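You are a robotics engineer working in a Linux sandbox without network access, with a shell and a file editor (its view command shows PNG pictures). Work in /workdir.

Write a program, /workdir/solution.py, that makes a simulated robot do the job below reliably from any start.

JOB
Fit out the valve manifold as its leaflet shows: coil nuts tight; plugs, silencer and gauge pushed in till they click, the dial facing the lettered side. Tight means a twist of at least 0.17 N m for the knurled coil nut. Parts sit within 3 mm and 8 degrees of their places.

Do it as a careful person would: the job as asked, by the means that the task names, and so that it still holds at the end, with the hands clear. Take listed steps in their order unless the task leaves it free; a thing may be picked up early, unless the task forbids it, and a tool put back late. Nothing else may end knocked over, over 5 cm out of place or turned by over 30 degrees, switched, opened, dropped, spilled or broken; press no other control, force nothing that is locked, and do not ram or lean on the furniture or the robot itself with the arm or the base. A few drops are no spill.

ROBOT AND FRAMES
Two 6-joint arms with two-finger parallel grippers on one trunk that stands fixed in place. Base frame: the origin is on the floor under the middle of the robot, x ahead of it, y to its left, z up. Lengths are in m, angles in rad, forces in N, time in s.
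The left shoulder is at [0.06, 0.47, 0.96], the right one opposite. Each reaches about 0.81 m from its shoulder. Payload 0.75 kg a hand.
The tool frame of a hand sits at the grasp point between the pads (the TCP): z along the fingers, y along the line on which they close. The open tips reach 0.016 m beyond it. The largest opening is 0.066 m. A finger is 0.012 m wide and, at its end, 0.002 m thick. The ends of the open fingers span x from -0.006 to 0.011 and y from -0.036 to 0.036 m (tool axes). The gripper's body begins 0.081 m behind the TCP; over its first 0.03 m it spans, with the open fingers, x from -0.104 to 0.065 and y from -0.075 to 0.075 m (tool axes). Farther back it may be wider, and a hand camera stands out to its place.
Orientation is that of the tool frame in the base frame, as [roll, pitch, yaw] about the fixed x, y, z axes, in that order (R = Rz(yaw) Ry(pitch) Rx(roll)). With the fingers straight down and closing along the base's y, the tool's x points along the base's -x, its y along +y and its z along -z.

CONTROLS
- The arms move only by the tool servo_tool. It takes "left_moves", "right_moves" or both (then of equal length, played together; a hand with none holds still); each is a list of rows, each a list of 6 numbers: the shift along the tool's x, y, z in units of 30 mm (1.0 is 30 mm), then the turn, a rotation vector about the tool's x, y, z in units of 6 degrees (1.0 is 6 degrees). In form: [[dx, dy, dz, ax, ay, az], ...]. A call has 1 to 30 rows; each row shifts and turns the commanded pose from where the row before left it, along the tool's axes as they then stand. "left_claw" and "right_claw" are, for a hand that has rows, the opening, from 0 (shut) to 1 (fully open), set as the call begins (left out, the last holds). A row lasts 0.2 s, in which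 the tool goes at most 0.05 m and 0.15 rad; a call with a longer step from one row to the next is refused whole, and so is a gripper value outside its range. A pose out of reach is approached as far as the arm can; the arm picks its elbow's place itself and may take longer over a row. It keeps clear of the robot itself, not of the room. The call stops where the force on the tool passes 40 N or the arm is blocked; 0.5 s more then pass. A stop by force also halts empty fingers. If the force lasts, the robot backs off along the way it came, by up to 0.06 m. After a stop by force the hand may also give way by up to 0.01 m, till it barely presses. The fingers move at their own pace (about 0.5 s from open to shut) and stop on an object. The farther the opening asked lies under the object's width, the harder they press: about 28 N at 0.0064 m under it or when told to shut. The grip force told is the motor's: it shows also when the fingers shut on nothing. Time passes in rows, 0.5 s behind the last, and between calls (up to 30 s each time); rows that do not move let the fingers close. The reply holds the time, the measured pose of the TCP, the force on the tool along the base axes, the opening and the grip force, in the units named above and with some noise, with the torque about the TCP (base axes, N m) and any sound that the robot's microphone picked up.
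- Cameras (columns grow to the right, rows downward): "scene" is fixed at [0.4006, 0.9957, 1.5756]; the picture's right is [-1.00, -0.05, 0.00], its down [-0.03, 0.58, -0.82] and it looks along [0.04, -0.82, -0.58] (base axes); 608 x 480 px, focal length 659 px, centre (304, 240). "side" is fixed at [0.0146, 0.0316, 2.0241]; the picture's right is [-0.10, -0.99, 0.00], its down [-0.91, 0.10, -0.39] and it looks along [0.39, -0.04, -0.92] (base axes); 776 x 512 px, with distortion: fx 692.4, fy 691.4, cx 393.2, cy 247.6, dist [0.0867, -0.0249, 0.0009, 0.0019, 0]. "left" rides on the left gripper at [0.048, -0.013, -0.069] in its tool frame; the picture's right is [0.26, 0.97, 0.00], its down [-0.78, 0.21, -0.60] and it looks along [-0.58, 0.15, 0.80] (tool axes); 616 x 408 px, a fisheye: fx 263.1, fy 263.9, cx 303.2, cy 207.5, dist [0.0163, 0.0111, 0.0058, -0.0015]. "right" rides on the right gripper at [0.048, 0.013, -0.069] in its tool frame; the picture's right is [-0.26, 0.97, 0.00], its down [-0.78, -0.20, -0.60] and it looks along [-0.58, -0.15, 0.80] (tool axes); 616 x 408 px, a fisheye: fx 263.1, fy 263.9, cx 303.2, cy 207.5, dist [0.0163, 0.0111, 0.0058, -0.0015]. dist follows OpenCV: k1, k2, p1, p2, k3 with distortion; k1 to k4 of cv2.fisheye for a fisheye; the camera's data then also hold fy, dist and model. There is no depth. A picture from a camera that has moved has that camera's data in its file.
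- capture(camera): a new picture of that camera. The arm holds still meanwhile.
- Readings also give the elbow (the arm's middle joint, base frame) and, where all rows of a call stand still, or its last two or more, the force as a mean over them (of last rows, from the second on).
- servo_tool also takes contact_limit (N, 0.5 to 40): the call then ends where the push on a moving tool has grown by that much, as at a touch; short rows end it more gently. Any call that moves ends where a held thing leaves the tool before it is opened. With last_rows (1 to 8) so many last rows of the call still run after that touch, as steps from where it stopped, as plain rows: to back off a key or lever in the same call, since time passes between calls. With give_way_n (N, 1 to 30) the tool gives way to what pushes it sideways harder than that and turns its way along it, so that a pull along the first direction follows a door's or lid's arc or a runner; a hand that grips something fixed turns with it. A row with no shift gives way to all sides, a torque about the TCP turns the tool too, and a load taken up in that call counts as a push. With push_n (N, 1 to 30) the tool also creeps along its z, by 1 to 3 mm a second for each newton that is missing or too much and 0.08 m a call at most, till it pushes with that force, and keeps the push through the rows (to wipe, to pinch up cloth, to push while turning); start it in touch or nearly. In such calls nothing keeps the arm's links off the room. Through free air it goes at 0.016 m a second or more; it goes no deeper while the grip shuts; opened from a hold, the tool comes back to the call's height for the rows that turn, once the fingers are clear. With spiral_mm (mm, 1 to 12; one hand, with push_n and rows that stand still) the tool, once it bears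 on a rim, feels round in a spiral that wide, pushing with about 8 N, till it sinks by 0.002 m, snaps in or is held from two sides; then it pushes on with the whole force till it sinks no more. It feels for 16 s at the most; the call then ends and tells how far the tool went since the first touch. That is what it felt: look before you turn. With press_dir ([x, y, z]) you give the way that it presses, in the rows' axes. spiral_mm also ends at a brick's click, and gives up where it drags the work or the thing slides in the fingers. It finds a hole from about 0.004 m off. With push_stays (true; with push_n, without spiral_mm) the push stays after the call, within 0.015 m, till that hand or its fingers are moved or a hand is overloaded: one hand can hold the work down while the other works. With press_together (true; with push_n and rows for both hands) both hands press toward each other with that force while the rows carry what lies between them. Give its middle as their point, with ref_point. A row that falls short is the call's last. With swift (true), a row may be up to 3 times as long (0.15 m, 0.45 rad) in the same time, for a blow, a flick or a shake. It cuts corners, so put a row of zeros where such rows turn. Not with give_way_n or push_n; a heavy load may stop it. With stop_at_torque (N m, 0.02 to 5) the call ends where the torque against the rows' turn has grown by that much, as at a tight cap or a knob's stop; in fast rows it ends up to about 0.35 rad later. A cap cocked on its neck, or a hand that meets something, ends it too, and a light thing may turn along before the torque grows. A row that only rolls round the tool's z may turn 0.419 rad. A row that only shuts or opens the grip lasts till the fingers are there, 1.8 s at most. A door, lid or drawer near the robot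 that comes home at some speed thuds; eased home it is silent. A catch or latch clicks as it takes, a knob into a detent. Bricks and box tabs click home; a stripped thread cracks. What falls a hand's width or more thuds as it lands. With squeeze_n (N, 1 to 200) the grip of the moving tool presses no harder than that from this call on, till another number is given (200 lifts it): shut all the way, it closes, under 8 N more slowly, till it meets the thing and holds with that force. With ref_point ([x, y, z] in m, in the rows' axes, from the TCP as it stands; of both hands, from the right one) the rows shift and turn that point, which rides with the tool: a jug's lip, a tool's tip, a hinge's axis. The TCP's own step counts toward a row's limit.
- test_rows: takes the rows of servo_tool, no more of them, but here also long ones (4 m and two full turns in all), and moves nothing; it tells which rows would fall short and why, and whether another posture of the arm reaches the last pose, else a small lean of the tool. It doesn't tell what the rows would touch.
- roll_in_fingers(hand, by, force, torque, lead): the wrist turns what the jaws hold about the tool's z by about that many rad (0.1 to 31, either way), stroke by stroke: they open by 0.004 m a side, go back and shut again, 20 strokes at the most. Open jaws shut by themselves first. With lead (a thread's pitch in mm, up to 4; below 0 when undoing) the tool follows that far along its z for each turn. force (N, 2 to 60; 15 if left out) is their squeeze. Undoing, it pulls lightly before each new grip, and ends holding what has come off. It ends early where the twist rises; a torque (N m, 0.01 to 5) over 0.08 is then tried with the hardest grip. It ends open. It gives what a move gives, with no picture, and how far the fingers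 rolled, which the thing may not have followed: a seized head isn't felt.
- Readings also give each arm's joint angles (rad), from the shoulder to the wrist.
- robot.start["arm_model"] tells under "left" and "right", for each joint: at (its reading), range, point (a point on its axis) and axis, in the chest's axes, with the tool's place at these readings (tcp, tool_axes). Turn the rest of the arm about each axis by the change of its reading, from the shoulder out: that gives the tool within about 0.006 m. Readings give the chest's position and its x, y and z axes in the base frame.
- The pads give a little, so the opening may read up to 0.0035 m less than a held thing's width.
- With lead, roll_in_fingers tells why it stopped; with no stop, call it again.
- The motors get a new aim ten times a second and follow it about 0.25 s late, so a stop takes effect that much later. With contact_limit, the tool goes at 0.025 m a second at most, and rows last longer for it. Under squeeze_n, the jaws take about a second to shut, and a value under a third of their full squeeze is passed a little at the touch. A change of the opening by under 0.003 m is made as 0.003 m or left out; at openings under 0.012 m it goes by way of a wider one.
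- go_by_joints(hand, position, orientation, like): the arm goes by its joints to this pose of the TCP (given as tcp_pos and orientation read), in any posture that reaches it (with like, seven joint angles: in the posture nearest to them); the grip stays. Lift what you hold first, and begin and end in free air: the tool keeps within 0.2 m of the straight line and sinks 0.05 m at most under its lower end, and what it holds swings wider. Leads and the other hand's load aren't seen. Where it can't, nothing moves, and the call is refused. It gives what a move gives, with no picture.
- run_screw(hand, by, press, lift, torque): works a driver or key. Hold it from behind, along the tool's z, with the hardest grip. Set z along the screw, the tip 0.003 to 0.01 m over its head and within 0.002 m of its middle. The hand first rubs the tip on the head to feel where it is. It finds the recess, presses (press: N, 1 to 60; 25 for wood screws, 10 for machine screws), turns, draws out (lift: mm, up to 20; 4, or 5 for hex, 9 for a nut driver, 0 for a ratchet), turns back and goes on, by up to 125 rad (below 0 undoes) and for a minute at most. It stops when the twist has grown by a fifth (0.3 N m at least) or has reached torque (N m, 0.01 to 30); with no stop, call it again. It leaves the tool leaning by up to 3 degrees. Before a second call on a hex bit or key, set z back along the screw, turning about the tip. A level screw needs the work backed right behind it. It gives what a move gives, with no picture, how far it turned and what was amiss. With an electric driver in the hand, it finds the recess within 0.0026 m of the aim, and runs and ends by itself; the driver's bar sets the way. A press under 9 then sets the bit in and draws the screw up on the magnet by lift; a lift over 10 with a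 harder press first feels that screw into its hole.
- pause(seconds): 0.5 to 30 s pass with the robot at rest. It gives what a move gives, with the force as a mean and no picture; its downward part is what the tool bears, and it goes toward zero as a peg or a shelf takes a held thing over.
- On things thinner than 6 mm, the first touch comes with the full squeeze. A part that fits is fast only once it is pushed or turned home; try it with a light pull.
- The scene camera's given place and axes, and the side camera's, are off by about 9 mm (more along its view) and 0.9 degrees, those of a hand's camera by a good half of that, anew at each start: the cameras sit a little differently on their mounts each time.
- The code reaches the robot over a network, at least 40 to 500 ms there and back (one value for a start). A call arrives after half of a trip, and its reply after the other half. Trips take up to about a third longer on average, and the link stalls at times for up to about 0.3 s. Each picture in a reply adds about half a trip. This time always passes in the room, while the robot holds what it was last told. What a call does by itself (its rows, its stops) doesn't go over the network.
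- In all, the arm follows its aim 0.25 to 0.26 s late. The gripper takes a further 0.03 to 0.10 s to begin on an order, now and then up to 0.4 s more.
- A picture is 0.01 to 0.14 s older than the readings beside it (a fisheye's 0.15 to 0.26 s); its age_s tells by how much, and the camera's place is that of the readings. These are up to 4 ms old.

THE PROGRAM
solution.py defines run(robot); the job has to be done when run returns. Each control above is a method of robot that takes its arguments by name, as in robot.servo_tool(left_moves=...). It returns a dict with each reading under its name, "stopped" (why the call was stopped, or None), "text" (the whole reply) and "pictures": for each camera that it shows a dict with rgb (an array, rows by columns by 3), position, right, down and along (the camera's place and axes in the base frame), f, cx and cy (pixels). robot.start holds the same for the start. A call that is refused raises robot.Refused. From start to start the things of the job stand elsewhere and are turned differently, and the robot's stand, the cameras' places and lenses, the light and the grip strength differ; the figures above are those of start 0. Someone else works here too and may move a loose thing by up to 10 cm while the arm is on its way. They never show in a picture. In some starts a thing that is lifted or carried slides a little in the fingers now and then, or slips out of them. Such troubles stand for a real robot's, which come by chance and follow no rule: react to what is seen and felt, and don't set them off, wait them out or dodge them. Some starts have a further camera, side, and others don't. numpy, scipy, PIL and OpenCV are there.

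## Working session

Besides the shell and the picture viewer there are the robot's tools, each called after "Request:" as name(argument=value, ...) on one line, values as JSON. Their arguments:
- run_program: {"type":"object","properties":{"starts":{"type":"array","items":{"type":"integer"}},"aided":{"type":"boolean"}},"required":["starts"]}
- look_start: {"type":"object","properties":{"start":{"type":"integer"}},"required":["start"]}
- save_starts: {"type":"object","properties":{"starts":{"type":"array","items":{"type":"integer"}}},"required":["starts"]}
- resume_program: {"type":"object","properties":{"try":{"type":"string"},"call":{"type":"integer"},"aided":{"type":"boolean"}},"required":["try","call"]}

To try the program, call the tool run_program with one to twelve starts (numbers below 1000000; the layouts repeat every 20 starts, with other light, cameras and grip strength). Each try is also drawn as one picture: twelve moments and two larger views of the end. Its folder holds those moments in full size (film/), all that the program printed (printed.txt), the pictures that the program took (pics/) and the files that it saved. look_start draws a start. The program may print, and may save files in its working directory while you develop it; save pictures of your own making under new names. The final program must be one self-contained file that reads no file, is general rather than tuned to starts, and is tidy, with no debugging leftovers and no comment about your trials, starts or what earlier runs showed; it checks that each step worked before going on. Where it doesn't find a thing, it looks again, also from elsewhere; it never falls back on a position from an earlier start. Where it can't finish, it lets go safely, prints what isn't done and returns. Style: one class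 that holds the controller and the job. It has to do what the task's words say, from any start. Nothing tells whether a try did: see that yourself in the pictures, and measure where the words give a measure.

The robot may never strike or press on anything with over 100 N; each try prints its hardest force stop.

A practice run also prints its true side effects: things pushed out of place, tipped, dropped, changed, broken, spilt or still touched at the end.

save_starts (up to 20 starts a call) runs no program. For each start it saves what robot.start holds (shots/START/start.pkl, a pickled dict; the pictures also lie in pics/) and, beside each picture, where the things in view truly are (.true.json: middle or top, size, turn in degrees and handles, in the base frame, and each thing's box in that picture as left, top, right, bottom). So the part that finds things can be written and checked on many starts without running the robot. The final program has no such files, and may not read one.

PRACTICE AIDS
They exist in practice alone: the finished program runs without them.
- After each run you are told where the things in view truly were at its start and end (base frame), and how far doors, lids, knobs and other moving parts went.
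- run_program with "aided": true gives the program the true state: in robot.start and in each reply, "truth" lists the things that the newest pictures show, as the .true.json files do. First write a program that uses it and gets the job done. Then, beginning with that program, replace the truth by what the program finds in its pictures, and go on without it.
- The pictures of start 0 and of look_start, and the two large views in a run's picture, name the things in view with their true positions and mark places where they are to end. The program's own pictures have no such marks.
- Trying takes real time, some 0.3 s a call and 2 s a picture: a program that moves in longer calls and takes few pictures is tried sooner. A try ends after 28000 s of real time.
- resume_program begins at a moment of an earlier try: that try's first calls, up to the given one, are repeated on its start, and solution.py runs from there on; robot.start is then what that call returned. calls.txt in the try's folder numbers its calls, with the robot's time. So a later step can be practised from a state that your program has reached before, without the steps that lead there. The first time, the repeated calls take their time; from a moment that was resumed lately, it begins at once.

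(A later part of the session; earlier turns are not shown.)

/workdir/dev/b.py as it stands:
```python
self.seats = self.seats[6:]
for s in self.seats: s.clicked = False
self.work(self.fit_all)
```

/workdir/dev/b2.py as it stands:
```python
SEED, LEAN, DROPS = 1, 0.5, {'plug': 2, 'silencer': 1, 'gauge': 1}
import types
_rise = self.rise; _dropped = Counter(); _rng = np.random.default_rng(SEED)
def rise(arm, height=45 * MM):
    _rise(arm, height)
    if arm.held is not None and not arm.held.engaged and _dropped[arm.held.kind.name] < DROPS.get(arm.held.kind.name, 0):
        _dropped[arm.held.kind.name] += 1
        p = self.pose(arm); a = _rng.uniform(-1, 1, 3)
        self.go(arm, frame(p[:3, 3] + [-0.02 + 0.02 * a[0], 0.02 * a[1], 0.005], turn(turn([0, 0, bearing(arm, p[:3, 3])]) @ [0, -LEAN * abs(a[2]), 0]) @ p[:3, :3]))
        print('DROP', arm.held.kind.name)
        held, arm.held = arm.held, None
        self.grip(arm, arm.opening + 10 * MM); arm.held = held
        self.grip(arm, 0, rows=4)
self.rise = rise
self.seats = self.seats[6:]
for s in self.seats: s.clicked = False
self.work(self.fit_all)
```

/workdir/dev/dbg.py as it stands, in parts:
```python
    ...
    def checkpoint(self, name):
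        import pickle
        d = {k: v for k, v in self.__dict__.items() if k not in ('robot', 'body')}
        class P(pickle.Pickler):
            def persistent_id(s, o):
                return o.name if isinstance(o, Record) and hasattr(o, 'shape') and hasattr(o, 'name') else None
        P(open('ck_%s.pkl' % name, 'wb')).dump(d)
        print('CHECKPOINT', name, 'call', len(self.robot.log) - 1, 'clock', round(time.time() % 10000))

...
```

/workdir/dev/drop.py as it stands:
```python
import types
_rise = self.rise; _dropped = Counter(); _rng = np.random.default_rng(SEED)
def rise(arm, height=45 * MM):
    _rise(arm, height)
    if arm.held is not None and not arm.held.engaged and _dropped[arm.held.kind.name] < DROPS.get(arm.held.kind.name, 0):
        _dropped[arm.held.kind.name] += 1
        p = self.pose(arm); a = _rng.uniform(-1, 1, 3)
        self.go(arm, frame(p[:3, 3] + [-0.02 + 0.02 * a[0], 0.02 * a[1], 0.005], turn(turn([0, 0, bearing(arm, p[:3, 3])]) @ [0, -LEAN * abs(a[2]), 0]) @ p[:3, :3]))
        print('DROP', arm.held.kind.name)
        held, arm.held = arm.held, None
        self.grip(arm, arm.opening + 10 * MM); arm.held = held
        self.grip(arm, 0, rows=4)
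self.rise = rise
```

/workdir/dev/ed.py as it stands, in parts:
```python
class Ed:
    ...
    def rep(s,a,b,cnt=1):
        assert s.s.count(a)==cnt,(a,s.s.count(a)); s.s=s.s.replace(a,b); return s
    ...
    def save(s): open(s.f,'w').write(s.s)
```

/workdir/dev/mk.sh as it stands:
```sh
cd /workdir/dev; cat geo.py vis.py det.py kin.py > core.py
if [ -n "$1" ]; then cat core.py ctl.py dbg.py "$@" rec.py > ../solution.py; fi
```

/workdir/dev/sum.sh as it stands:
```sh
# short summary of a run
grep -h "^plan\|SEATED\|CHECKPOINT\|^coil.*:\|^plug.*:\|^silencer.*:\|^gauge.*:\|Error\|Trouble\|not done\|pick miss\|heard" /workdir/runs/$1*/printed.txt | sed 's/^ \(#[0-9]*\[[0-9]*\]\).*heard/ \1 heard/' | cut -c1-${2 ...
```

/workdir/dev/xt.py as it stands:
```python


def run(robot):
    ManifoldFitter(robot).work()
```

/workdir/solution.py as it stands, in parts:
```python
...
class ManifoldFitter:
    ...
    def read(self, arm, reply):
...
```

```bash
cd /workdir/dev; sed -n 271,520p job2.py
```

```text
    def put_down(self, arm, place):
        """Carry the held part to a place on the mat and leave it there."""
        self.travel(arm, raised(place, 25 * MM) @ inverse(arm.held.pose))
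        self.sight_held(arm, self.look(arm))
        self.hold_at(arm, place, -3 * MM)
        place = frame(self.held_from(arm, place) * [1, 1, 0]) @ place
        self.loose.append(Record(kind=arm.held.kind, pose=place, seat=None, disturbed=True))
        self.release(arm)

    def let_go(self, arm):
        """After a mishap: set down what the hand carries, open it and lift it clear."""
        if arm.held is None or arm.held.engaged:
            return self.release(arm)
        self.rise(arm)
        obstacles = self.solids() + moved(self.body, self.manifold())
        options = [(self.ease(arm, pose @ inverse(arm.held.pose), arm.opening, obstacles) + cost, pose)
                   for pose, cost in self.free_places(arm, arm.held.kind)]
        self.put_down(arm, min(options, key=lambda option: option[0])[1])

    def recover(self):
        """Empty and lift the hands that a mishap has left among the things."""
        for arm in self.arms if self.shaken else ():
            if arm.held is not None or self.pose(arm)[2, 3] < self.state[14] + CLEAR - 10 * MM:
                self.let_go(arm)
        self.shaken = False

    def persist(self, name, step, *arguments, tries=3):
        """Take a step, and take it again where it goes wrong or reports that it isn't finished."""
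        for _ in range(tries):
            try:
                self.recover()
                if step(*arguments) is not False:
                    return
            except (Trouble, self.robot.Refused) as trouble:
                print("%s: %s" % (name, trouble))
                self.shaken = True
        raise Trouble("%s doesn't succeed" % name)

    # ------------------------------------------------------------ fitting a part

    def line_up(self, arm, turned):
        """Hold the part just over where it first meets the manifold. Returns its place in the room."""
        kind, over = arm.held.kind, 12 * MM
        above = max(kind.meets + 20 * MM, (STEM_TOP + 8) * MM + kind.meets * bool(kind.tube) - turned[2, 3])
        self.travel(arm, raised(self.manifold() @ turned, above) @ inverse(arm.held.pose))
        for _ in range(6):
            view = self.look(arm)
            self.sight_held(arm, view)
            seen = self.see_manifold(arm, view)
            if seen is None:
                self.sight_manifold(arm)
            else:
                place = upright(apply(seen, turned[:3, 3]), heading(seen @ turned))
                self.note('   line', self.held_from(arm, place) / MM)
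            if seen is None or np.linalg.norm(self.held_from(arm, place)[:2]) > 20 * MM:
                self.travel(arm, raised(self.manifold() @ turned, above) @ inverse(arm.held.pose))
                continue
            if self.hold_at(arm, place, kind.meets + over, free=True) > kind.meets + over + 7 * MM:
                raise Trouble("something is in the %s's way" % kind.name)
            if over < 12 * MM and np.linalg.norm(self.held_from(arm, place)[:2]) < 1.5 * MM:
                return place
            over = max(over - 4 * MM, 4 * MM)
        if seen is None or np.linalg.norm(self.held_from(arm, place)[:2]) > 3 * MM:
            raise Trouble("the %s doesn't line up with its seat" % kind.name)
        return place

    def press(self, arm, force, **options):
        """Press the held part straight down, and take the pressure off again."""
        moves, up = arm.name + "_moves", self.pose(arm)[2, :3]
        self.order("servo_tool", push_n=force, press_dir=(-up).tolist(), **{moves: [[0.0] * 6] * 10}, **options)
        for _ in range(3):
            if arm.force[2] > 7:
                lift = min(arm.force[2] - 3, 35) * MM  # the arm gives about a millimetre for each newton
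                self.order("servo_tool", **{moves: [np.r_[up * lift / (90 * MM), 0, 0, 0].tolist()] * 3})

    def roll(self, arm, angle, pace=0.4, **options):
        """Turn the last joint alone, to this reading. Returns whether a twist ended the turn."""
        count = int(abs(arm.aim[5] - angle) / pace) + 1
        rows = [[0, 0, 0, 0, 0, (arm.aim[5] - angle) / count / (6 * DEG)]] * count
        arm.aim = np.r_[arm.aim[:5], angle]
        return "torque" in (self.order("servo_tool", **{arm.name + "_moves": rows}, **options)["stopped"] or "")

    def slip_on(self, arm, place):
        """Let a coil down over its stem and between the two ribs. Returns whether it got there."""
        if not arm.held.engaged and self.hold_at(arm, place, 22 * MM) > 29 * MM:
            self.press(arm, 8, spiral_mm=4)
        arm.held.engaged = self.held_from(arm, place)[2] < 29 * MM
        return arm.held.engaged and any(self.hold_at(arm, place @ upright((0, 0, 0), swing * DEG), -6 * MM) < 2.2 * MM
                                        for swing in (0, 4, -4))

    def screw_on(self, arm, place):
        """Start a nut on its thread and turn it, stroke by stroke. Returns whether it ended tight."""
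        if self.hold_at(arm, place, 2 * MM) > NUT.meets + 5 * MM:
            raise Trouble("something is in the coil nut's way")
        if arm.joints[5] < 1 - STROKE:
            self.roll(arm, 1.5 - STROKE)
        stopped = self.roll(arm, max(arm.joints[5] - np.pi, -STROKE), stop_at_torque=0.15)
        arm.held.engaged = self.holds_fast(arm, place)
        if not arm.held.engaged:
            return False
        self.relax(arm)
        width, arm.held = arm.held.width, None
        middle = place[:3, 3] + (NUT.waist + TIP - 2.5 * MM) * UP
        for _ in range(16):
            self.grip(arm, width + 14 * MM)
            self.roll(arm, STROKE)
            for _ in range(3):
                if np.any(np.abs(self.pose(arm)[:3, 3] - middle) > np.array([3.5, 3.5, 2.2]) * MM):
                    self.go(arm, untwisted(frame(middle, DOWN), self.pose(arm)), stride=0.004, rest=1)
            self.relax(arm, **{arm.name + "_claw": 0.0})
            if arm.opening < width - 4 * MM:
                raise Trouble("the coil nut isn't on its thread")
            if stopped and self.roll(arm, STROKE - 0.7, pace=0.05, stop_at_torque=TIGHT):
                return True
            stopped = self.roll(arm, -STROKE, stop_at_torque=0.15)
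        return False

    def push_in(self, arm, place, home):
        """Feel a tube end into its port and, if it is held as it should be, push it until it clicks."""
        held, (first, *further) = arm.held, arm.held.kind.pushes
        if not held.engaged:
            self.press(arm, first if home else 5, spiral_mm=3.5)
            held.engaged = held.clicked or self.held_from(arm, place)[2] < 7 * MM
        for force in further if held.engaged and home else ():
            if not held.clicked and self.held_from(arm, place)[2] > -4 * MM:
                self.press(arm, force)
                self.note('   felt', self.held_from(arm, place) / MM)
        return home and held.engaged and (held.clicked or self.holds_fast(arm, place))

    def fit(self, arm, seat):
        """One attempt to get a part into its seat. Returns whether it was felt to go home."""
        kind = seat.kind
        part = next((part for part in self.loose if part.seat is seat), None) or self.find_part(arm, kind)
        places = [(self.manifold() @ seat.pose @ upright((0, 0, 0), yaw), 0 if kind.round or not yaw else 50)
                  for yaw in YAWS[:None if kind.round or kind.tube and not part.seat else 1]]
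        for spare in (14 * MM, 6 * MM):
            plan = self.plan_move(arm, part, places, spare, (8 if kind is NUT else 52) * DEG)
            if plan and kind is COIL and part.disturbed and (plan.grasp @ inverse(arm.mount))[0, 3] > -35 * MM:
                plan = None  # the camera has to see by the label that the coil is the right way up
            direct = plan is not None
            plan = plan or part.seat is None and self.plan_move(arm, part, self.free_places(arm, kind), spare)
            if plan:
                break
        else:
            self.loose = [other for other in self.loose if other is not part]
            self.lost_at = part.pose[:3, 3]
            raise Trouble("the %s lies where the hand can't take it" % kind.name)
        self.note('plan', direct, plan.cost, step_of(plan.grasp), plan.pose[:3, 3])
        turned = inverse(self.manifold()) @ plan.end
        home = tilt(plan.grasp) > 150 * DEG and (kind.round or abs(heading(turned)) < DEG)
        self.take(arm, part, plan)
        if not direct:
            self.rise(arm)
            self.put_down(arm, plan.end)
            return False
        for _ in range(3):
            if arm.held.engaged:
                place = self.manifold() @ turned
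                place[:2, 3] += self.held_from(arm, place)[:2]
                if not kind.round:
                    self.hold_at(arm, place, self.held_from(arm, place)[2] + 1 * MM)
            else:
                self.rise(arm)
                seat.approached = True
                place = self.line_up(arm, turned)
            held = arm.held
            done = (self.push_in(arm, place, home) if kind.tube else
                    self.screw_on(arm, place) if kind is NUT else self.slip_on(arm, place))
            if held.engaged:
                seat.clicked = held.clicked
                self.release(arm)
                return done
        raise Trouble("the %s doesn't go on" % kind.name)

    def check(self, arm, seat, done):
        """Look at a seat: its part is fitted, or is to be taken hold of again, or isn't there."""
        self.loose = [part for part in self.loose if part.seat is not seat]
        found = self.sight_seat(arm, seat)
        if found is None:
            seat.approached = seat.clicked = False
            self.lost_at = apply(self.manifold(), seat.pose[:3, 3]) if self.lost_at is None else self.lost_at
        elif done and found[2, 3] < 2.3 * MM and (seat.kind.round or abs(heading(found)) < 6 * DEG):
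            self.fitted.append(seat)
        else:
            self.loose.append(Record(kind=seat.kind, pose=self.manifold() @ seat.pose @ found, seat=seat, disturbed=False))

    def fill(self, arm, seat, station):
        """One round of work on a seat. Returns whether its part is fitted."""
        if np.linalg.norm((station - self.manifold())[:2, 3]) > 25 * MM:
            self.bring(arm, station)
        unchecked = seat.approached and not any(part.seat is seat for part in self.loose)
        done = not unchecked and self.fit(arm, seat)
        if seat.approached:
            self.check(arm, seat, done)
        return any(seat is other for other in self.fitted)

    # ------------------------------------------------------------ the job

    def find_work(self):
        """A first sight of the manifold: by the fixed cameras, or else by the hands'."""
        for name in ("scene", "side"):
            if name in self.robot.start["pictures"]:
                view = make_view(self.robot.start["pictures"][name])
                fit = find_manifold(view, view.pose, self.body)
                if fit is not None:
                    pose = view.pose @ fit.pose
                    self.state[12:] = np.r_[pose[:3, 3], heading(pose)]
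                    return
        raise Trouble("the manifold is not to be seen")

    def bring(self, arm, station):
        """Slide the manifold to where this arm can work on it from above: first along the mat's edge if it
        lies farther back."""
        corner = upright((station[0, 3], *self.state[13:15]), 0)
        self.slide_manifold(*[corner] * bool(self.state[12] > station[0, 3] + 40 * MM), station)
        self.park(next(other for other in self.arms if other is not arm))
        self.checkpoint('LR'[arm.name == 'right'])

    def fit_out(self):
        self.persist("finding the manifold", self.find_work)
        for arm in self.arms:
            self.persist("surveying", self.survey, arm)
        self.home = self.manifold()
        self.checkpoint('a')
        self.fit_all()

    def fit_all(self):
        for seat in self.seats[len(self.fitted):]:
            arm, station = (self.arms[1], (0.425, -0.065)) if seat.kind.tube else (self.arms[0], (0.405, 0.11))
            self.persist("fitting the " + seat.name, self.fill, arm, seat, upright(station + (self.state[14],), 0), tries=12)
            self.checkpoint(seat.name.replace(' ', ''))

    def put_back(self):
        if self.home is not None and not self.lies_at(self.home, 15 * MM):
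            self.slide_manifold(self.home, pushing=True)

    def stand_clear(self):
        for arm in self.arms:
            self.park(arm)

    def work(self, first=None):
        """Do the job, put the manifold back, and say what is left undone."""
        for step in (first or self.fit_out, lambda: self.persist("putting the manifold back", self.put_back),
                     lambda: self.persist("clearing the hands", self.stand_clear)):
            try:
                step()
            except Trouble as trouble:
                print("Given up: %s" % trouble)
        for seat in self.seats[len(self.fitted):]:
            print("Not done: %s" % seat.name)
```

```bash
cd /workdir/dev; cat ed.py; python3 - <<'E'
from ed import Ed
Ed('dbg.py').rep("if k not in ('robot', 'body')}", "if k not in ('robot', 'body') and not callable(v)}").save()
E
( echo "SEED, LEAN, DROPS = 1, 0.5, {'plug': 2, 'silencer': 1, 'gauge': 1}"; cat drop.py b.py ) > b2.py; sh res.sh 029_start31 a b2.py job1.py job2.py
```

```text
class Ed:
    def __init__(s,f): s.f=f; s.s=open(f).read()
    def rep(s,a,b,cnt=1):
        assert s.s.count(a)==cnt,(a,s.s.count(a)); s.s=s.s.replace(a,b); return s
    def between(s,a,b,new):
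        i=s.s.index(a); j=s.s.index(b,i) if b else len(s.s); s.s=s.s[:i]+new+s.s[j:]; return s
    def save(s): open(s.f,'w').write(s.s)
CHECKPOINT a call 20 clock 588
```

Request:
resume_program(try="029_start31", call=20)

```text
start 31: the program ran to its end; ended at 534 s after 201 calls; force stops 0; side effects: none; picture: runs/032_start31/film.png
truly, at the start (base frame, m): solenoid coil middle [0.572, 0.267, 0.766], turned -20.0 degrees; solenoid coil middle [0.577, 0.193, 0.766], turned -98.0 degrees; solenoid coil middle [0.571, 0.121, 0.766], turned -170.0 degrees; knurled coil nut middle [0.49, 0.26, 0.755], turned -90.0 degrees; knurled coil nut middle [0.49, 0.194, 0.755], turned -90.0 degrees; knurled coil nut middle [0.49, 0.128, 0.755], turned -90.0 degrees; pressure gauge middle [0.59, -0.21, 0.787], turned -90.0 degrees; blanking plug middle [0.52, -0.21, 0.772], turned -90.0 degrees; blanking plug middle [0.52, -0.29, 0.772], turned -90.0 degrees; bronze silencer middle [0.59, -0.29, 0.78], turned -90.0 degrees; valve kit board middle [0.52, -0.03, 0.754], turned -90.0 degrees; valve manifold middle [0.55, -0.03, 0.79], turned -90.0 degrees; fixed jaw middle [0.61, 0.898, 0.751], turned -92.0 degrees; fixed jaw middle [0.61, 0.542, 0.751], turned 92.0 degrees
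truly, at the end (base frame, m): solenoid coil middle [0.573, 0.267, 0.766], turned -20.0 degrees; solenoid coil middle [0.577, 0.193, 0.766], turned -98.0 degrees; solenoid coil middle [0.572, 0.121, 0.766], turned -170.0 degrees; knurled coil nut middle [0.49, 0.26, 0.755], turned -90.0 degrees; knurled coil nut middle [0.49, 0.194, 0.755], turned -90.0 degrees; knurled coil nut middle [0.49, 0.128, 0.755], turned -90.0 degrees; pressure gauge middle [0.522, 0.034, 0.82], turned -91.0 degrees; blanking plug middle [0.522, -0.014, 0.805], turned -111.0 degrees; blanking plug middle [0.522, -0.056, 0.805], turned -74.0 degrees; bronze silencer middle [0.521, -0.098, 0.813], turned -70.0 degrees; sliding jaw middle [0.61, 0.478, 0.751], turned 92.0 degrees; fixed jaw middle [0.61, 0.542, 0.751], turned 92.0 degrees; clamping knob middle [0.697, 0.458, 0.758], turned -90.0 degrees; aluminium billet middle [0.701, 0.54, 0.757], turned 2.0 degrees
 12 -11  -4] w 23.7 g 0 Tz 0.00 
fit063 manifold sup 0.89  262 [556.22 -32.32 745.13] [ 0.07 -0.82 -0.13]
absorb 1.62 [  4.21   2.21  -3.38 -10.14  -1.17   8.17] [555.47 -32.01 745.82  -3.13]
slide miss [ 2.98 -4.27 -0.19  0.    0.   -9.53]
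 #200[530] l servo 20  p [357.8 419.4 994.2] F [10 -3  1] w 23.7 g 0 Tz -0.01 
 #201[534] r servo 18  p [ 358.9 -420.9  992.7] F [9 2 2] w 35.9 g 0 Tz -0.01 
------------------------------------------------------------------------------------------------------------------------------------------------------------------------------------------------------------------------------------------------------------------------------------------------------------------------------------------------------------------------------------------------------------------------------------------------------------------------------------------------------------------------------------------------------------------------------------------------------------------------------------------------------------------------------------------------------------------------------------------------------------------------------------------------------------------------------------------------------------------------------------------------------------------------------------------------------------------------------------------------------------------------------------------------------------------------------------------------------------------------------------------------------------------------------------------------------------------------------------------------------------------------------------------------------------------------------------------------------------------------------------------------------------------------------------------------------------------------------------------------------------------------------------------------------------------------------------------------------------------------------------------------------------------------------------------------------------------------------------------------------------------------------------------------------------------------------------------------------------------------------------------------------------------------------------------------------------------------------------------------------------------------------------------------------------------------------------------------------------------------------------------------------------------------------------
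```

```bash
cd /workdir/dev; sh sum.sh 032 120; grep -n "DROP\|Given\|Not done" ../runs/032*/printed.txt; ls ../runs/032*/ | head -80 | tr '\n' ' '
```

```text
CHECKPOINT R call 32 clock 4032
plan True 1.8 [ 0.   -0.    0.02  0.    3.14  0.  ] [ 0.52 -0.21  0.76]
   pick miss [ 0.33  0.68  0.27 -0.01 -0.07 -0.32]
plan False 102.87 [-0.01  0.    0.01  0.    1.57 -0.  ] [ 0.45 -0.22  0.75]
   pick miss [ 1.13 -0.66  1.75  0.21 -0.53 -0.83]
plan False 102.57 [-0.01  0.    0.01 -0.    1.57 -0.  ] [ 0.44 -0.22  0.75]
   pick miss [ 1.27 -0.72  2.74  0.07  1.18  0.12]
plan True 34.32 [ 0.01  0.    0.02 -0.   -2.27 -0.  ] [ 0.48 -0.26  0.75]
   pick miss [-4.6   0.59  0.08 -0.22  1.05 -0.09]
SEATED plug in port A [-0.14  0.05  0.77  0.27  0.15 -0.59]
plan True 2.66 [-0.    0.    0.02  0.    3.14  0.  ] [ 0.4  -0.05  0.8 ]
   pick miss [-0.3  -1.02 -2.5  -0.14  0.01 -0.17]
 #99[300] heard: snap
SEATED plug in port A [-0.16 -0.01  0.21 -0.36 -0.52  1.31]
CHECKPOINT pluginportA call 103 clock 4250
plan True 1.83 [ 0.   -0.    0.02  0.    3.14  0.  ] [ 0.52 -0.29  0.76]
   pick miss [ 0.79 -0.84 -1.46 -0.25 -0.14  0.09]
 #115[338] heard: snap
SEATED plug in port B [-0.22  0.06  0.68 -0.53  0.02  0.92]
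CHECKPOINT pluginportB call 118 clock 4299
plan True 0.54 [0.   0.   0.03 0.   3.14 0.  ] [ 0.59 -0.29  0.76]
   pick miss [-0.43 -0.44  0.56  0.08 -0.16 -0.23]
plan True 0.59 [0.   0.   0.03 0.   3.14 0.  ] [ 0.59 -0.29  0.77]
   pick miss [-0.25 -0.93  1.13 -0.22  0.31 -0.21]
 #143[408] heard: snap
SEATED silencer in port R [-0.02  0.14 -0.65  0.37  0.53  1.04]
CHECKPOINT silencerinportR call 146 clock 4376
plan True 7.29 [-0.    0.    0.04 -0.    2.97  0.  ] [ 0.59 -0.21  0.76]
   pick miss [-0.45 -0.95  0.03 -0.22  0.32  0.01]
plan True 1.69 [-0.    0.    0.04  0.    3.14  0.  ] [ 0.56 -0.2   0.77]
   pick miss [ 0.04  0.14 -0.74 -0.05  0.52  0.11]
 #171[468] heard: snap
SEATED gauge in port P [ 0.17  0.01 -0.25 -0.09  0.09 -0.2 ]
CHECKPOINT gaugeinportP call 174 clock 4449
96:DROP plug
116:DROP plug
232:DROP silencer
280:DROP gauge
calls.txt ck_R.pkl ck_gaugeinportP.pkl ck_pluginportA.pkl ck_pluginportB.pkl ck_silencerinportR.pkl film film.png fit009.jpg fit010.jpg fit011.jpg fit012.jpg fit013.jpg fit014.jpg fit015.jpg fit016.jpg fit017.jpg fit018.jpg fit019.jpg fit020.jpg fit021.jpg fit022.jpg fit023.jpg fit024.jpg fit025.jpg fit026.jpg fit027.jpg fit028.jpg fit029.jpg fit030.jpg fit031.jpg fit032.jpg fit033.jpg fit034.jpg fit035.jpg fit036.jpg fit037.jpg fit038.jpg fit039.jpg fit040.jpg fit041.jpg fit042.jpg fit043.jpg fit044.jpg fit045.jpg fit046.jpg fit047.jpg fit048.jpg fit049.jpg fit050.jpg fit051.jpg fit052.jpg fit053.jpg fit054.jpg fit055.jpg fit056.jpg fit057.jpg fit058.jpg fit059.jpg fit060.jpg fit061.jpg fit062.jpg fit063.jpg log.pkl pics printed.txt solution.py views.pkl 
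```

View /workdir/runs/032_start31/film.png

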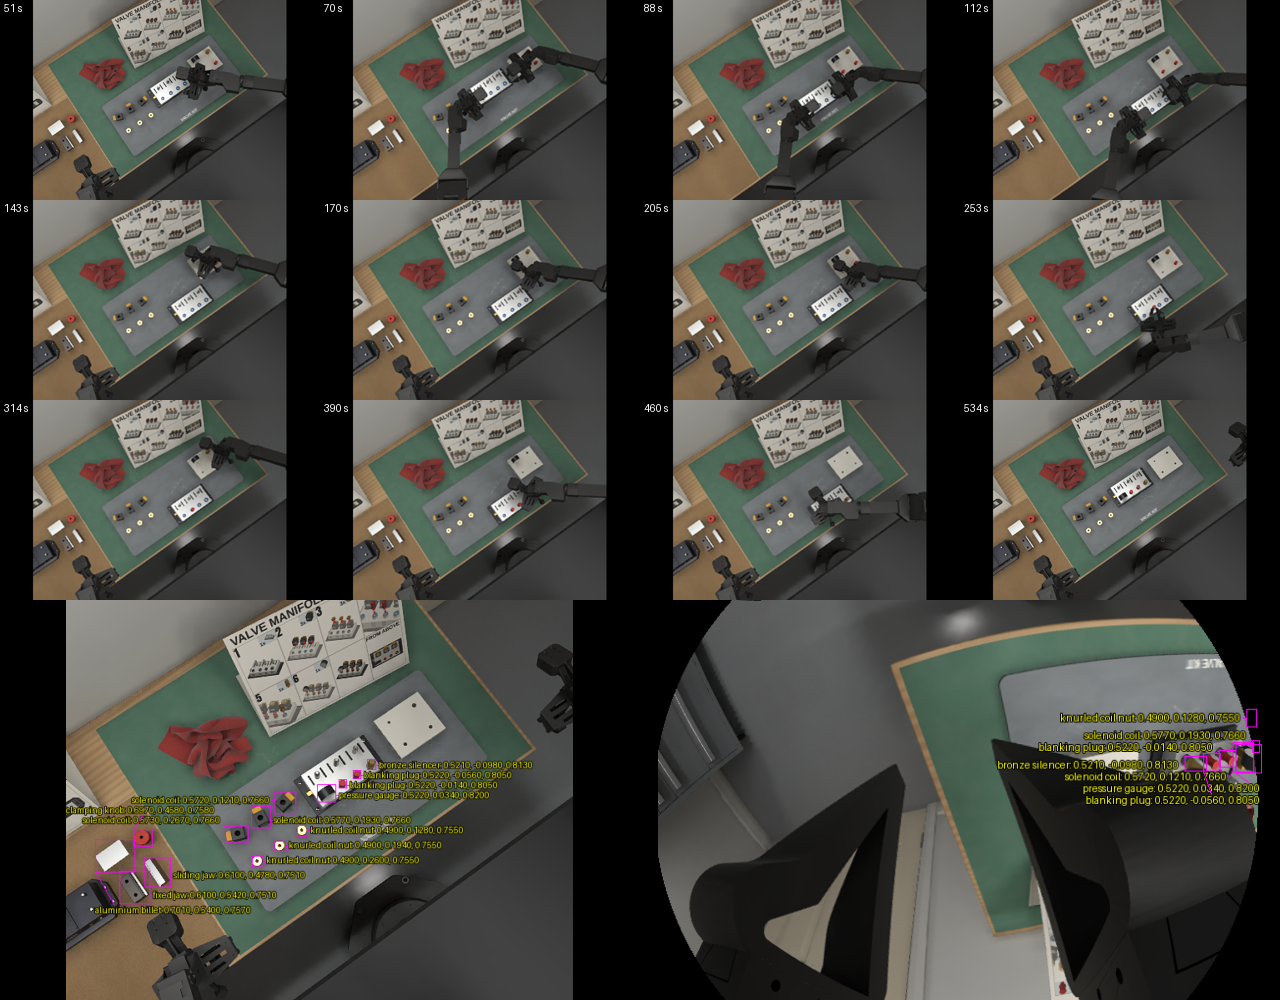

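```bash
cd /workdir/dev; sh mk.sh job1.py job2.py xt.py; python3 -c "import ast;ast.parse(open('/workdir/solution.py').read())"
```

```text
(no output)
```

Request:
run_program(starts=[40,45,47])

```text
start 40: the program ran to its end; ended at 3043 s after 1101 calls; force stops 11, the hardest at 40 N; side effects: none; picture: runs/033_start40/film.png
truly, at the start (base frame, m): solenoid coil middle [0.572, 0.267, 0.766], turned -20.0 degrees; solenoid coil middle [0.577, 0.193, 0.766], turned -98.0 degrees; solenoid coil middle [0.571, 0.121, 0.766], turned -170.0 degrees; knurled coil nut middle [0.49, 0.26, 0.755], turned -90.0 degrees; knurled coil nut middle [0.49, 0.194, 0.755], turned -90.0 degrees; knurled coil nut middle [0.49, 0.128, 0.755], turned -90.0 degrees; pressure gauge middle [0.59, -0.21, 0.787], turned -90.0 degrees; blanking plug middle [0.52, -0.21, 0.772], turned -90.0 degrees; blanking plug middle [0.52, -0.29, 0.772], turned -90.0 degrees; bronze silencer middle [0.59, -0.29, 0.78], turned -90.0 degrees; valve manifold middle [0.55, -0.03, 0.79], turned -90.0 degrees; valve kit board middle [0.52, -0.03, 0.754], turned -90.0 degrees
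truly, at the end (base frame, m): solenoid coil middle [0.585, 0.024, 0.806], turned -96.0 degrees; solenoid coil middle [0.58, -0.031, 0.806], turned -96.0 degrees; solenoid coil middle [0.574, -0.087, 0.806], turned -95.0 degrees; knurled coil nut middle [0.579, 0.025, 0.832], turned -117.0 degrees; knurled coil nut middle [0.573, -0.031, 0.832], turned -8.0 degrees; knurled coil nut middle [0.567, -0.086, 0.832], turned 12.0 degrees; pressure gauge middle [0.53, 0.026, 0.81], turned -83.0 degrees; blanking plug middle [0.523, -0.008, 0.805], turned -81.0 degrees; blanking plug middle [0.519, -0.049, 0.805], turned -65.0 degrees; bronze silencer middle [0.515, -0.091, 0.813], turned -77.0 degrees; sliding jaw middle [0.61, 0.478, 0.751], turned 92.0 degrees; fixed jaw middle [0.61, 0.542, 0.751], turned 92.0 degrees; clamping knob middle [0.697, 0.458, 0.758], turned -90.0 degrees; aluminium billet middle [0.701, 0.54, 0.757], turned 2.0 degrees
dest at 40 N
 #1099[3034] r servo 5  p [ 479.9 -129.2  864. ] F [-2 -1 -7] w 51.8 g 0 Tz 0.01  stops so far: 11, the hardest at 40 N
 #1100[3039] l servo 19  p [358.2 418.8 991. ] F [10 -2  0] w 51.7 g 0 Tz 0.05  stops so far: 11, the hardest at 40 N
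 #1101[3043] r servo 16  p [ 359.2 -419.3  990.2] F [11  3  1] w 51.8 g 0 Tz -0.06  stops so far: 11, the hardest at 40 N
Not done: gauge in port P
------------------------------------------------------------------------------------------------------------------------------------------------------------------------------------------------------------------------------------------------------------------------------------------------------------------------------------------------------------------------------------------------------------------------------------------------------------------------------------------------------------------------------------------------------------------------------------------------------------------------------------------------------------------------------------------------------------------------------------------------------------------------------------------------------------------------------------------------------------------------------------------------------------------------------------------------------------------------------------------------------------------------------------------------------------------------------------------------------------------------------------------------------------------------------------------------------------------------------------------------------------------------------------------------------------------------------------------------------------------------------------------------------------------------------------------------------------------------------------------------------------------------------------------------------------------------------------------------------------------------------------------------------------------------------------------------------------------------------------------------------------------------------------------------------------------------------------------------------------------------------------------------------------------------------------------------------------------------------------------------------------------------------------------------------------------------------------------------------------------------------------------------------------------------------------

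start 45: the program ran to its end; ended at 862 s after 408 calls; force stops 0; side effects: none; picture: runs/033_start45/film.png
truly, at the start (base frame, m): solenoid coil middle [0.572, 0.267, 0.766], turned -20.0 degrees; solenoid coil middle [0.577, 0.193, 0.766], turned -98.0 degrees; solenoid coil middle [0.571, 0.121, 0.766], turned -170.0 degrees; knurled coil nut middle [0.49, 0.26, 0.755], turned -90.0 degrees; knurled coil nut middle [0.49, 0.194, 0.755], turned -90.0 degrees; knurled coil nut middle [0.49, 0.128, 0.755], turned -90.0 degrees; pressure gauge middle [0.59, -0.21, 0.787], turned -90.0 degrees; blanking plug middle [0.52, -0.21, 0.772], turned -90.0 degrees; blanking plug middle [0.52, -0.29, 0.772], turned -90.0 degrees; bronze silencer middle [0.59, -0.29, 0.78], turned -90.0 degrees; valve manifold middle [0.55, -0.03, 0.79], turned -90.0 degrees; valve kit board middle [0.52, -0.03, 0.754], turned -90.0 degrees
truly, at the end (base frame, m): solenoid coil middle [0.451, -0.003, 0.806], turned -89.0 degrees; solenoid coil middle [0.453, -0.059, 0.806], turned -88.0 degrees; solenoid coil middle [0.454, -0.115, 0.806], turned -88.0 degrees; knurled coil nut middle [0.444, -0.003, 0.832], turned -121.0 degrees; knurled coil nut middle [0.446, -0.059, 0.832], turned -16.0 degrees; knurled coil nut middle [0.447, -0.115, 0.832], turned 28.0 degrees; pressure gauge middle [0.59, -0.211, 0.787], turned -90.0 degrees; blanking plug middle [0.393, -0.042, 0.805], turned -76.0 degrees; blanking plug middle [0.394, -0.084, 0.805], turned -58.0 degrees; bronze silencer middle [0.395, -0.126, 0.813], turned -86.0 degrees; valve kit board middle [0.52, -0.031, 0.754], turned -90.0 degrees; valve manifold middle [0.424, -0.059, 0.79],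 turned -89.0 degrees; leaflet middle [0.849, -0.189, 0.873], turned -83.0 degrees; sliding jaw middle [0.61, 0.478, 0.751], turned 92.0 degrees; fixed jaw middle [0.61, 0.542, 0.751], turned 92.0 degrees; clamping knob middle [0.697, 0.458, 0.758], turned -90.0 degrees
 out of the right arm's reach
 #407[861] r servo 2 claw=1.00 p [ 592.4 -210.9  850.7] F [10  5 -2] w 65.5 g 0 Tz 0.02 
clearing the hands: a place is out of the right arm's reach
 #408[862] r servo 2 claw=1.00 p [ 592.3 -211.2  851.1] F [10  4 -3] w 65.5 g 0 Tz 0.06 
clearing the hands: a place is out of the right arm's reach
Given up: clearing the hands doesn't succeed
Not done: gauge in port P
--------------------------------------------------------------------------------------------------------------------------------------------------------------------------------------------------------------------------------------------------------------------------------------------------------------------------------------------------------------------------------------------------------------------------------------------------------------------------------------------------------------------------------------------------------------------------------------------------------------------------------------------------------------------------------------------------------------------------------------------------------------------------------------------------------------------------------------------------------------------------------------------------------------------------------------------------------------------------------------------------------------------------------------------------------------------------------------------------------------------------------------------------------------------------------------------------------------------------------------------------------------------------------------------------------------------------------------------------------------------------------------------------------------------------------------------------------------------------------------------------------------------------------------------------------------------------------------------------------------------------------------------------------------------------------------------------------------------------------------------------------------------------------------------------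----------------------------------------------------------------------------------------------------------------------------------------------------------------------------------------------------------------------------------------------------------------------------------------------------------------------------------------------------------------------------------

start 47: the program ran to its end; ended at 926 s after 457 calls; force stops 4, the hardest at 40 N; side effects: none; picture: runs/033_start47/film.png
truly, at the start (base frame, m): solenoid coil middle [0.572, 0.267, 0.766], turned -20.0 degrees; solenoid coil middle [0.577, 0.193, 0.766], turned -98.0 degrees; solenoid coil middle [0.571, 0.121, 0.766], turned -170.0 degrees; knurled coil nut middle [0.49, 0.26, 0.755], turned -90.0 degrees; knurled coil nut middle [0.49, 0.194, 0.755], turned -90.0 degrees; knurled coil nut middle [0.49, 0.128, 0.755], turned -90.0 degrees; pressure gauge middle [0.59, -0.21, 0.787], turned -90.0 degrees; blanking plug middle [0.52, -0.21, 0.772], turned -90.0 degrees; blanking plug middle [0.52, -0.29, 0.772], turned -90.0 degrees; bronze silencer middle [0.59, -0.29, 0.78], turned -90.0 degrees; valve kit board middle [0.52, -0.03, 0.754], turned -90.0 degrees; valve manifold middle [0.55, -0.03, 0.79], turned -90.0 degrees
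truly, at the end (base frame, m): solenoid coil middle [0.567, 0.018, 0.806], turned -94.0 degrees; solenoid coil middle [0.563, -0.038, 0.806], turned -94.0 degrees; solenoid coil middle [0.559, -0.094, 0.806], turned -94.0 degrees; knurled coil nut middle [0.56, 0.018, 0.832], turned -132.0 degrees; knurled coil nut middle [0.552, -0.094, 0.832], turned -27.0 degrees; knurled coil nut middle [0.556, -0.038, 0.832], turned -29.0 degrees; pressure gauge middle [0.509, 0.032, 0.82], turned -94.0 degrees; blanking plug middle [0.506, -0.016, 0.805], turned -65.0 degrees; blanking plug middle [0.502, -0.058, 0.805], turned -65.0 degrees; bronze silencer middle [0.499, -0.1, 0.813], turned -61.0 degrees; sliding jaw middle [0.61, 0.478, 0.751], turned 92.0 degrees; fixed jaw middle [0.61, 0.542, 0.751], turned 92.0 degrees; clamping knob middle [0.697, 0.458, 0.758], turned -90.0 degrees; aluminium billet middle [0.701, 0.54, 0.757], turned 2.0 degrees
.91] [-0.06 -1.43 -3.96]
absorb 3.32 [-24.33  -3.84  10.78  52.95 -16.29  58.67] [540.04 -36.34 745.16 -69.3 ]
slide miss [-14.92  -6.05  -2.14   0.     0.   -66.73]
 #456[922] l servo 20  p [357.7 418.5 994.4] F [ 9 -3  0] w 23.7 g 0 Tz 0.03  stops so far: 4, the hardest at 40 N
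 #457[926] r servo 18  p [ 359.8 -420.5  995. ] F [10  3  0] w 35.5 g 0 Tz 0.04  stops so far: 4, the hardest at 40 N
------------------------------------------------------------------------------------------------------------------------------------------------------------------------------------------------------------------------------------------------------------------------------------------------------------------------------------------------------------------------------------------------------------------------------------------------------------------------------------------------------------------------------------------------------------------------------------------------------------------------------------------------------------------------------------------------------------------------------------------------------------------------------------------------------------------------------------------------------------------------------------------------------------------------------------------------------------------------------------------------------------------------------------------------------------------------------------------------------------------------------------------------------------------------------------------------------------------------------------------------------------------------------------------------------------------------------------------------------------------------------------------------------------------------------------------------------------------------------------------------------------------------------------------------------------------------------------------------------------------------------------------------------------------------------------------------------------------------------------------------------------------------------------------------------------------------------------------------------------------------------------------------------------------------------------------------------------------------------------------------------------------------------------------------------------------------------------------------------------------------------------------------------------------------------------
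```

```bash
cd /workdir/dev; for s in 45 47; do echo == $s; sh sum.sh 033_start$s 120 | grep -v "pick miss"; grep -n "Given\|Not done\|^fitting\|^putting\|^clearing" ../runs/033_start$s/printed.txt | head -40; done
```

```text
== 45
CHECKPOINT a call 20 clock 4637
CHECKPOINT L call 59 clock 4738
plan True 16.67 [-0.   -0.    0.03  0.    2.79 -0.  ] [0.57 0.13 0.75]
SEATED coil 1 [-0.27 -0.32 -0.04 -0.06 -0.3  -0.18]
CHECKPOINT coil1 call 78 clock 4786
plan True 4.1 [0.   0.   0.03 0.   3.14 0.  ] [0.57 0.19 0.75]
plan True 9.73 [-0.    0.    0.03 -0.    2.97  0.  ] [0.54 0.11 0.75]
SEATED coil 2 [ 0.    0.02  0.5   0.13 -0.1   0.1 ]
CHECKPOINT coil2 call 102 clock 4839
plan True 5.25 [0.   0.   0.03 0.   3.14 0.  ] [0.57 0.26 0.75]
SEATED coil 3 [-0.19 -0.01  0.73  0.67 -0.11  0.05]
CHECKPOINT coil3 call 118 clock 4873
plan True 7.02 [0.   0.   0.02 0.   3.14 0.  ] [0.49 0.13 0.74]
SEATED coil nut 1 [ 0.15 -0.12 -0.81  0.21  0.05  1.27]
CHECKPOINT coilnut1 call 179 clock 4986
plan True 6.25 [-0.    0.    0.02  0.    3.14  0.  ] [0.49 0.19 0.75]
SEATED coil nut 2 [ 0.35  0.03 -0.1  -0.05  0.45  1.69]
CHECKPOINT coilnut2 call 240 clock 5104
plan True 4.62 [0.   0.   0.02 0.   3.14 0.  ] [0.49 0.26 0.75]
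SEATED coil nut 3 [ 0.56 -0.04  0.09  0.77  0.31 -4.69]
CHECKPOINT coilnut3 call 295 clock 5207
CHECKPOINT R call 325 clock 5275
plan True 1.67 [ 0.   -0.    0.02  0.    3.14  0.  ] [ 0.52 -0.21  0.77]
 #347[754] heard: snap
SEATED plug in port A [-0.34  0.13 -0.04 -0.56  0.47  0.39]
CHECKPOINT pluginportA call 350 clock 5360
plan True 1.62 [ 0.   -0.    0.02  0.    3.14  0.  ] [ 0.52 -0.29  0.77]
 #364[790] heard: snap
SEATED plug in port B [-0.34 -0.02  0.26 -0.45 -0.24  0.05]
CHECKPOINT pluginportB call 367 clock 5399
plan True 0.62 [-0.    0.    0.03  0.    3.14  0.  ] [ 0.59 -0.29  0.77]
 #383[828] heard: snap
SEATED silencer in port R [-0.33  0.06  1.34  0.03 -0.06 -2.68]
CHECKPOINT silencerinportR call 386 clock 5438
plan True 1.41 [0.   0.   0.04 0.   3.14 0.  ] [ 0.59 -0.21  0.77]
plan True 1.4 [0.   0.   0.04 0.   3.14 0.  ] [ 0.59 -0.21  0.77]
191:fitting the coil 2: the coil isn't where it was
713:fitting the gauge in port P: the fingers didn't get round the gauge
717:fitting the gauge in port P: a place is out of the right arm's reach
719:fitting the gauge in port P: a place is out of the right arm's reach
721:fitting the gauge in port P: a place is out of the right arm's reach
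723:fitting the gauge in port P: a place is out of the right arm's reach
725:fitting the gauge in port P: a place is out of the right arm's reach
727:fitting the gauge in port P: a place is out of the right arm's reach
729:fitting the gauge in port P: a place is out of the right arm's reach
731:fitting the gauge in port P: a place is out of the right arm's reach
733:fitting the gauge in port P: a place is out of the right arm's reach
735:fitting the gauge in port P: a place is out of the right arm's reach
737:fitting the gauge in port P: a place is out of the right arm's reach
738:Given up: fitting the gauge in port P doesn't succeed
740:putting the manifold back: a place is out of the right arm's reach
742:putting the manifold back: a place is out of the right arm's reach
744:putting the manifold back: a place is out of the right arm's reach
745:Given up: putting the manifold back doesn't succeed
747:clearing the hands: a place is out of the right arm's reach
749:clearing the hands: a place is out of the right arm's reach
751:clearing the hands: a place is out of the right arm's reach
752:Given up: clearing the hands doesn't succeed
753:Not done: gauge in port P
== 47
CHECKPOINT a call 20 clock 4636
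CHECKPOINT L call 59 clock 4735
plan True 16.69 [-0.    0.    0.03  0.    2.79  0.  ] [0.57 0.13 0.74]
SEATED coil 1 [-0.42 -0.23  0.06  0.34 -0.21  0.09]
CHECKPOINT coil1 call 82 clock 4788
plan True 4.05 [0.   0.   0.03 0.   3.14 0.  ] [0.57 0.2  0.74]
SEATED coil 2 [-0.08 -0.03  1.13  0.74  0.15  0.26]
CHECKPOINT coil2 call 98 clock 4817
plan True 5.17 [ 0.   -0.    0.03  0.    3.14  0.  ] [0.57 0.26 0.75]
SEATED coil 3 [-0.04  0.08  1.21  0.66 -0.07  0.22]
CHECKPOINT coil3 call 114 clock 4848
plan True 6.97 [0.   0.   0.02 0.   3.14 0.  ] [0.49 0.13 0.74]
plan False 18.67 [-0.   -0.    0.02  0.    2.79  0.  ] [0.51 0.06 0.75]
plan True 6.35 [0.   0.   0.02 0.   3.14 0.  ] [0.49 0.2  0.74]
SEATED coil nut 1 [ 0.12 -0.21 -0.52  0.68  0.18  0.19]
CHECKPOINT coilnut1 call 188 clock 5000
plan True 4.62 [0.   0.   0.02 0.   3.14 0.  ] [0.42 0.28 0.75]
SEATED coil nut 2 [ 0.47  0.05  0.43  0.41  0.37 -3.51]
CHECKPOINT coilnut2 call 240 clock 5105
plan True 4.67 [0.   0.   0.02 0.   3.14 0.  ] [0.49 0.26 0.75]
SEATED coil nut 3 [0.44 0.08 0.19 0.36 0.56 2.26]
CHECKPOINT coilnut3 call 292 clock 5197
CHECKPOINT R call 322 clock 5263
plan True 1.99 [0.   0.   0.02 0.   3.14 0.  ] [ 0.52 -0.21  0.76]
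 #336[693] heard: snap
SEATED plug in port A [-0.25  0.14 -0.02 -0.56 -0.18  1.12]
CHECKPOINT pluginportA call 339 clock 5306
plan True 1.98 [0.   0.   0.02 0.   3.14 0.  ] [ 0.52 -0.29  0.76]
 #353[725] heard: snap
SEATED plug in port B [-0.37 -0.01  0.08 -0.66  0.07 -0.36]
CHECKPOINT pluginportB call 356 clock 5341
plan True 0.64 [0.   0.   0.03 0.   3.14 0.  ] [ 0.59 -0.29  0.77]
 #376[793] heard: snap
SEATED silencer in port R [-0.1  -0.09 -0.31  1.46  0.6  -1.01]
CHECKPOINT silencerinportR call 379 clock 5417
plan True 7.67 [-0.    0.    0.04 -0.    2.97  0.  ] [ 0.59 -0.21  0.76]
 #391[820] heard: snap
SEATED gauge in port P [ 0.16  0.04  0.39 -0.21  0.47 -0.11]
CHECKPOINT gaugeinportP call 394 clock 5446
274:fitting the coil nut 1: the coil nut isn't where it was
```

```bash
cd /workdir/dev; s=40; sh sum.sh 033_start$s 100 | grep -v "pick miss" | head -90; grep -n "Given\|Not done\|^fitting\|^putting\|^clearing" ../runs/033_start$s/printed.txt | cut -c1-150 | head -40
```

```text
CHECKPOINT a call 20 clock 4639
CHECKPOINT L call 58 clock 4736
plan True 16.68 [-0.   -0.    0.03 -0.    2.79  0.  ] [0.57 0.13 0.74]
SEATED coil 1 [-0.05  0.09  0.3   0.4   0.27  0.58]
CHECKPOINT coil1 call 76 clock 4775
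plan True 3.85 [-0.    0.    0.03  0.    3.14  0.  ] [0.57 0.2  0.74]
SEATED coil 2 [-0.04  0.01  0.93  0.01 -0.14 -0.21]
CHECKPOINT coil2 call 92 clock 4805
plan True 5.03 [ 0.   -0.    0.03  0.    3.14  0.  ] [0.57 0.26 0.74]
SEATED coil 3 [-0.02 -0.06  0.68  0.21 -0.24 -0.32]
CHECKPOINT coil3 call 110 clock 4841
plan True 6.88 [0.   0.   0.02 0.   3.14 0.  ] [0.49 0.13 0.74]
SEATED coil nut 1 [-0.04 -0.42 -0.85  1.16 -0.21  2.1 ]
CHECKPOINT coilnut1 call 165 clock 4957
plan True 6.43 [ 0.   -0.    0.02  0.    3.14  0.  ] [0.49 0.19 0.74]
SEATED coil nut 2 [ 0.38 -0.04 -0.43  0.24  0.62 -0.7 ]
CHECKPOINT coilnut2 call 218 clock 5065
plan True 4.52 [-0.    0.    0.02  0.    3.14  0.  ] [0.49 0.26 0.75]
SEATED coil nut 3 [ 0.53  0.08  0.11  0.82  0.25 -1.58]
CHECKPOINT coilnut3 call 271 clock 5167
CHECKPOINT R call 305 clock 5246
plan True 1.68 [0.   0.   0.02 0.   3.14 0.  ] [ 0.52 -0.21  0.76]
 #329[720] heard: snap
SEATED plug in port A [-0.11  0.24 -0.26 -0.61  0.28 -0.43]
CHECKPOINT pluginportA call 332 clock 5339
plan True 1.78 [-0.    0.    0.02  0.    3.14  0.  ] [ 0.52 -0.29  0.76]
 #344[752] heard: snap
SEATED plug in port B [ 0.02  0.28 -0.47 -0.55  0.35  0.1 ]
CHECKPOINT pluginportB call 347 clock 5373
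plan True 0.56 [0.   0.   0.03 0.   3.14 0.  ] [ 0.59 -0.29  0.76]
 #359[793] heard: snap
SEATED silencer in port R [-0.07 -0.    0.4  -0.05  0.61  3.12]
CHECKPOINT silencerinportR call 362 clock 5416
plan True 1.5 [0.   0.   0.04 0.   3.14 0.  ] [ 0.59 -0.21  0.77]
SEATED gauge in port P [  -0.21   -0.29    8.85    2.87    1.24 -113.59]
SEATED gauge in port P [ -0.07  -0.06  -3.2    0.45  -0.23 -57.44]
SEATED gauge in port P [ -0.19  -0.35 -16.21   0.77  -1.71 139.4 ]
plan True 5.34 [ 0.    0.    0.04  3.14 -0.    0.  ] [ 0.37 -0.12  0.77]
plan True 15.91 [ 0.   -0.    0.04 -2.13  2.13  0.19] [ 0.47 -0.14  0.77]
750:fitting the gauge in port P: the gauge isn't where it was
821:fitting the gauge in port P: the gauge lies where the hand can't take it
874:fitting the gauge in port P: the gauge lies where the hand can't take it
1036:fitting the gauge in port P: no gauge is to be seen
1206:fitting the gauge in port P: no gauge is to be seen
1261:fitting the gauge in port P: the gauge lies where the hand can't take it
1314:fitting the gauge in port P: the gauge lies where the hand can't take it
1382:fitting the gauge in port P: the gauge lies where the hand can't take it
1537:fitting the gauge in port P: no gauge is to be seen
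1700:fitting the gauge in port P: no gauge is to be seen
1764:fitting the gauge in port P: the gauge isn't where it was
1765:Given up: fitting the gauge in port P doesn't succeed
1898:putting the manifold back: the manifold doesn't slide to its place
2018:putting the manifold back: the manifold doesn't slide to its place
2175:putting the manifold back: the manifold doesn't slide to its place
2176:Given up: putting the manifold back doesn't succeed
2183:Not done: gauge in port P
```

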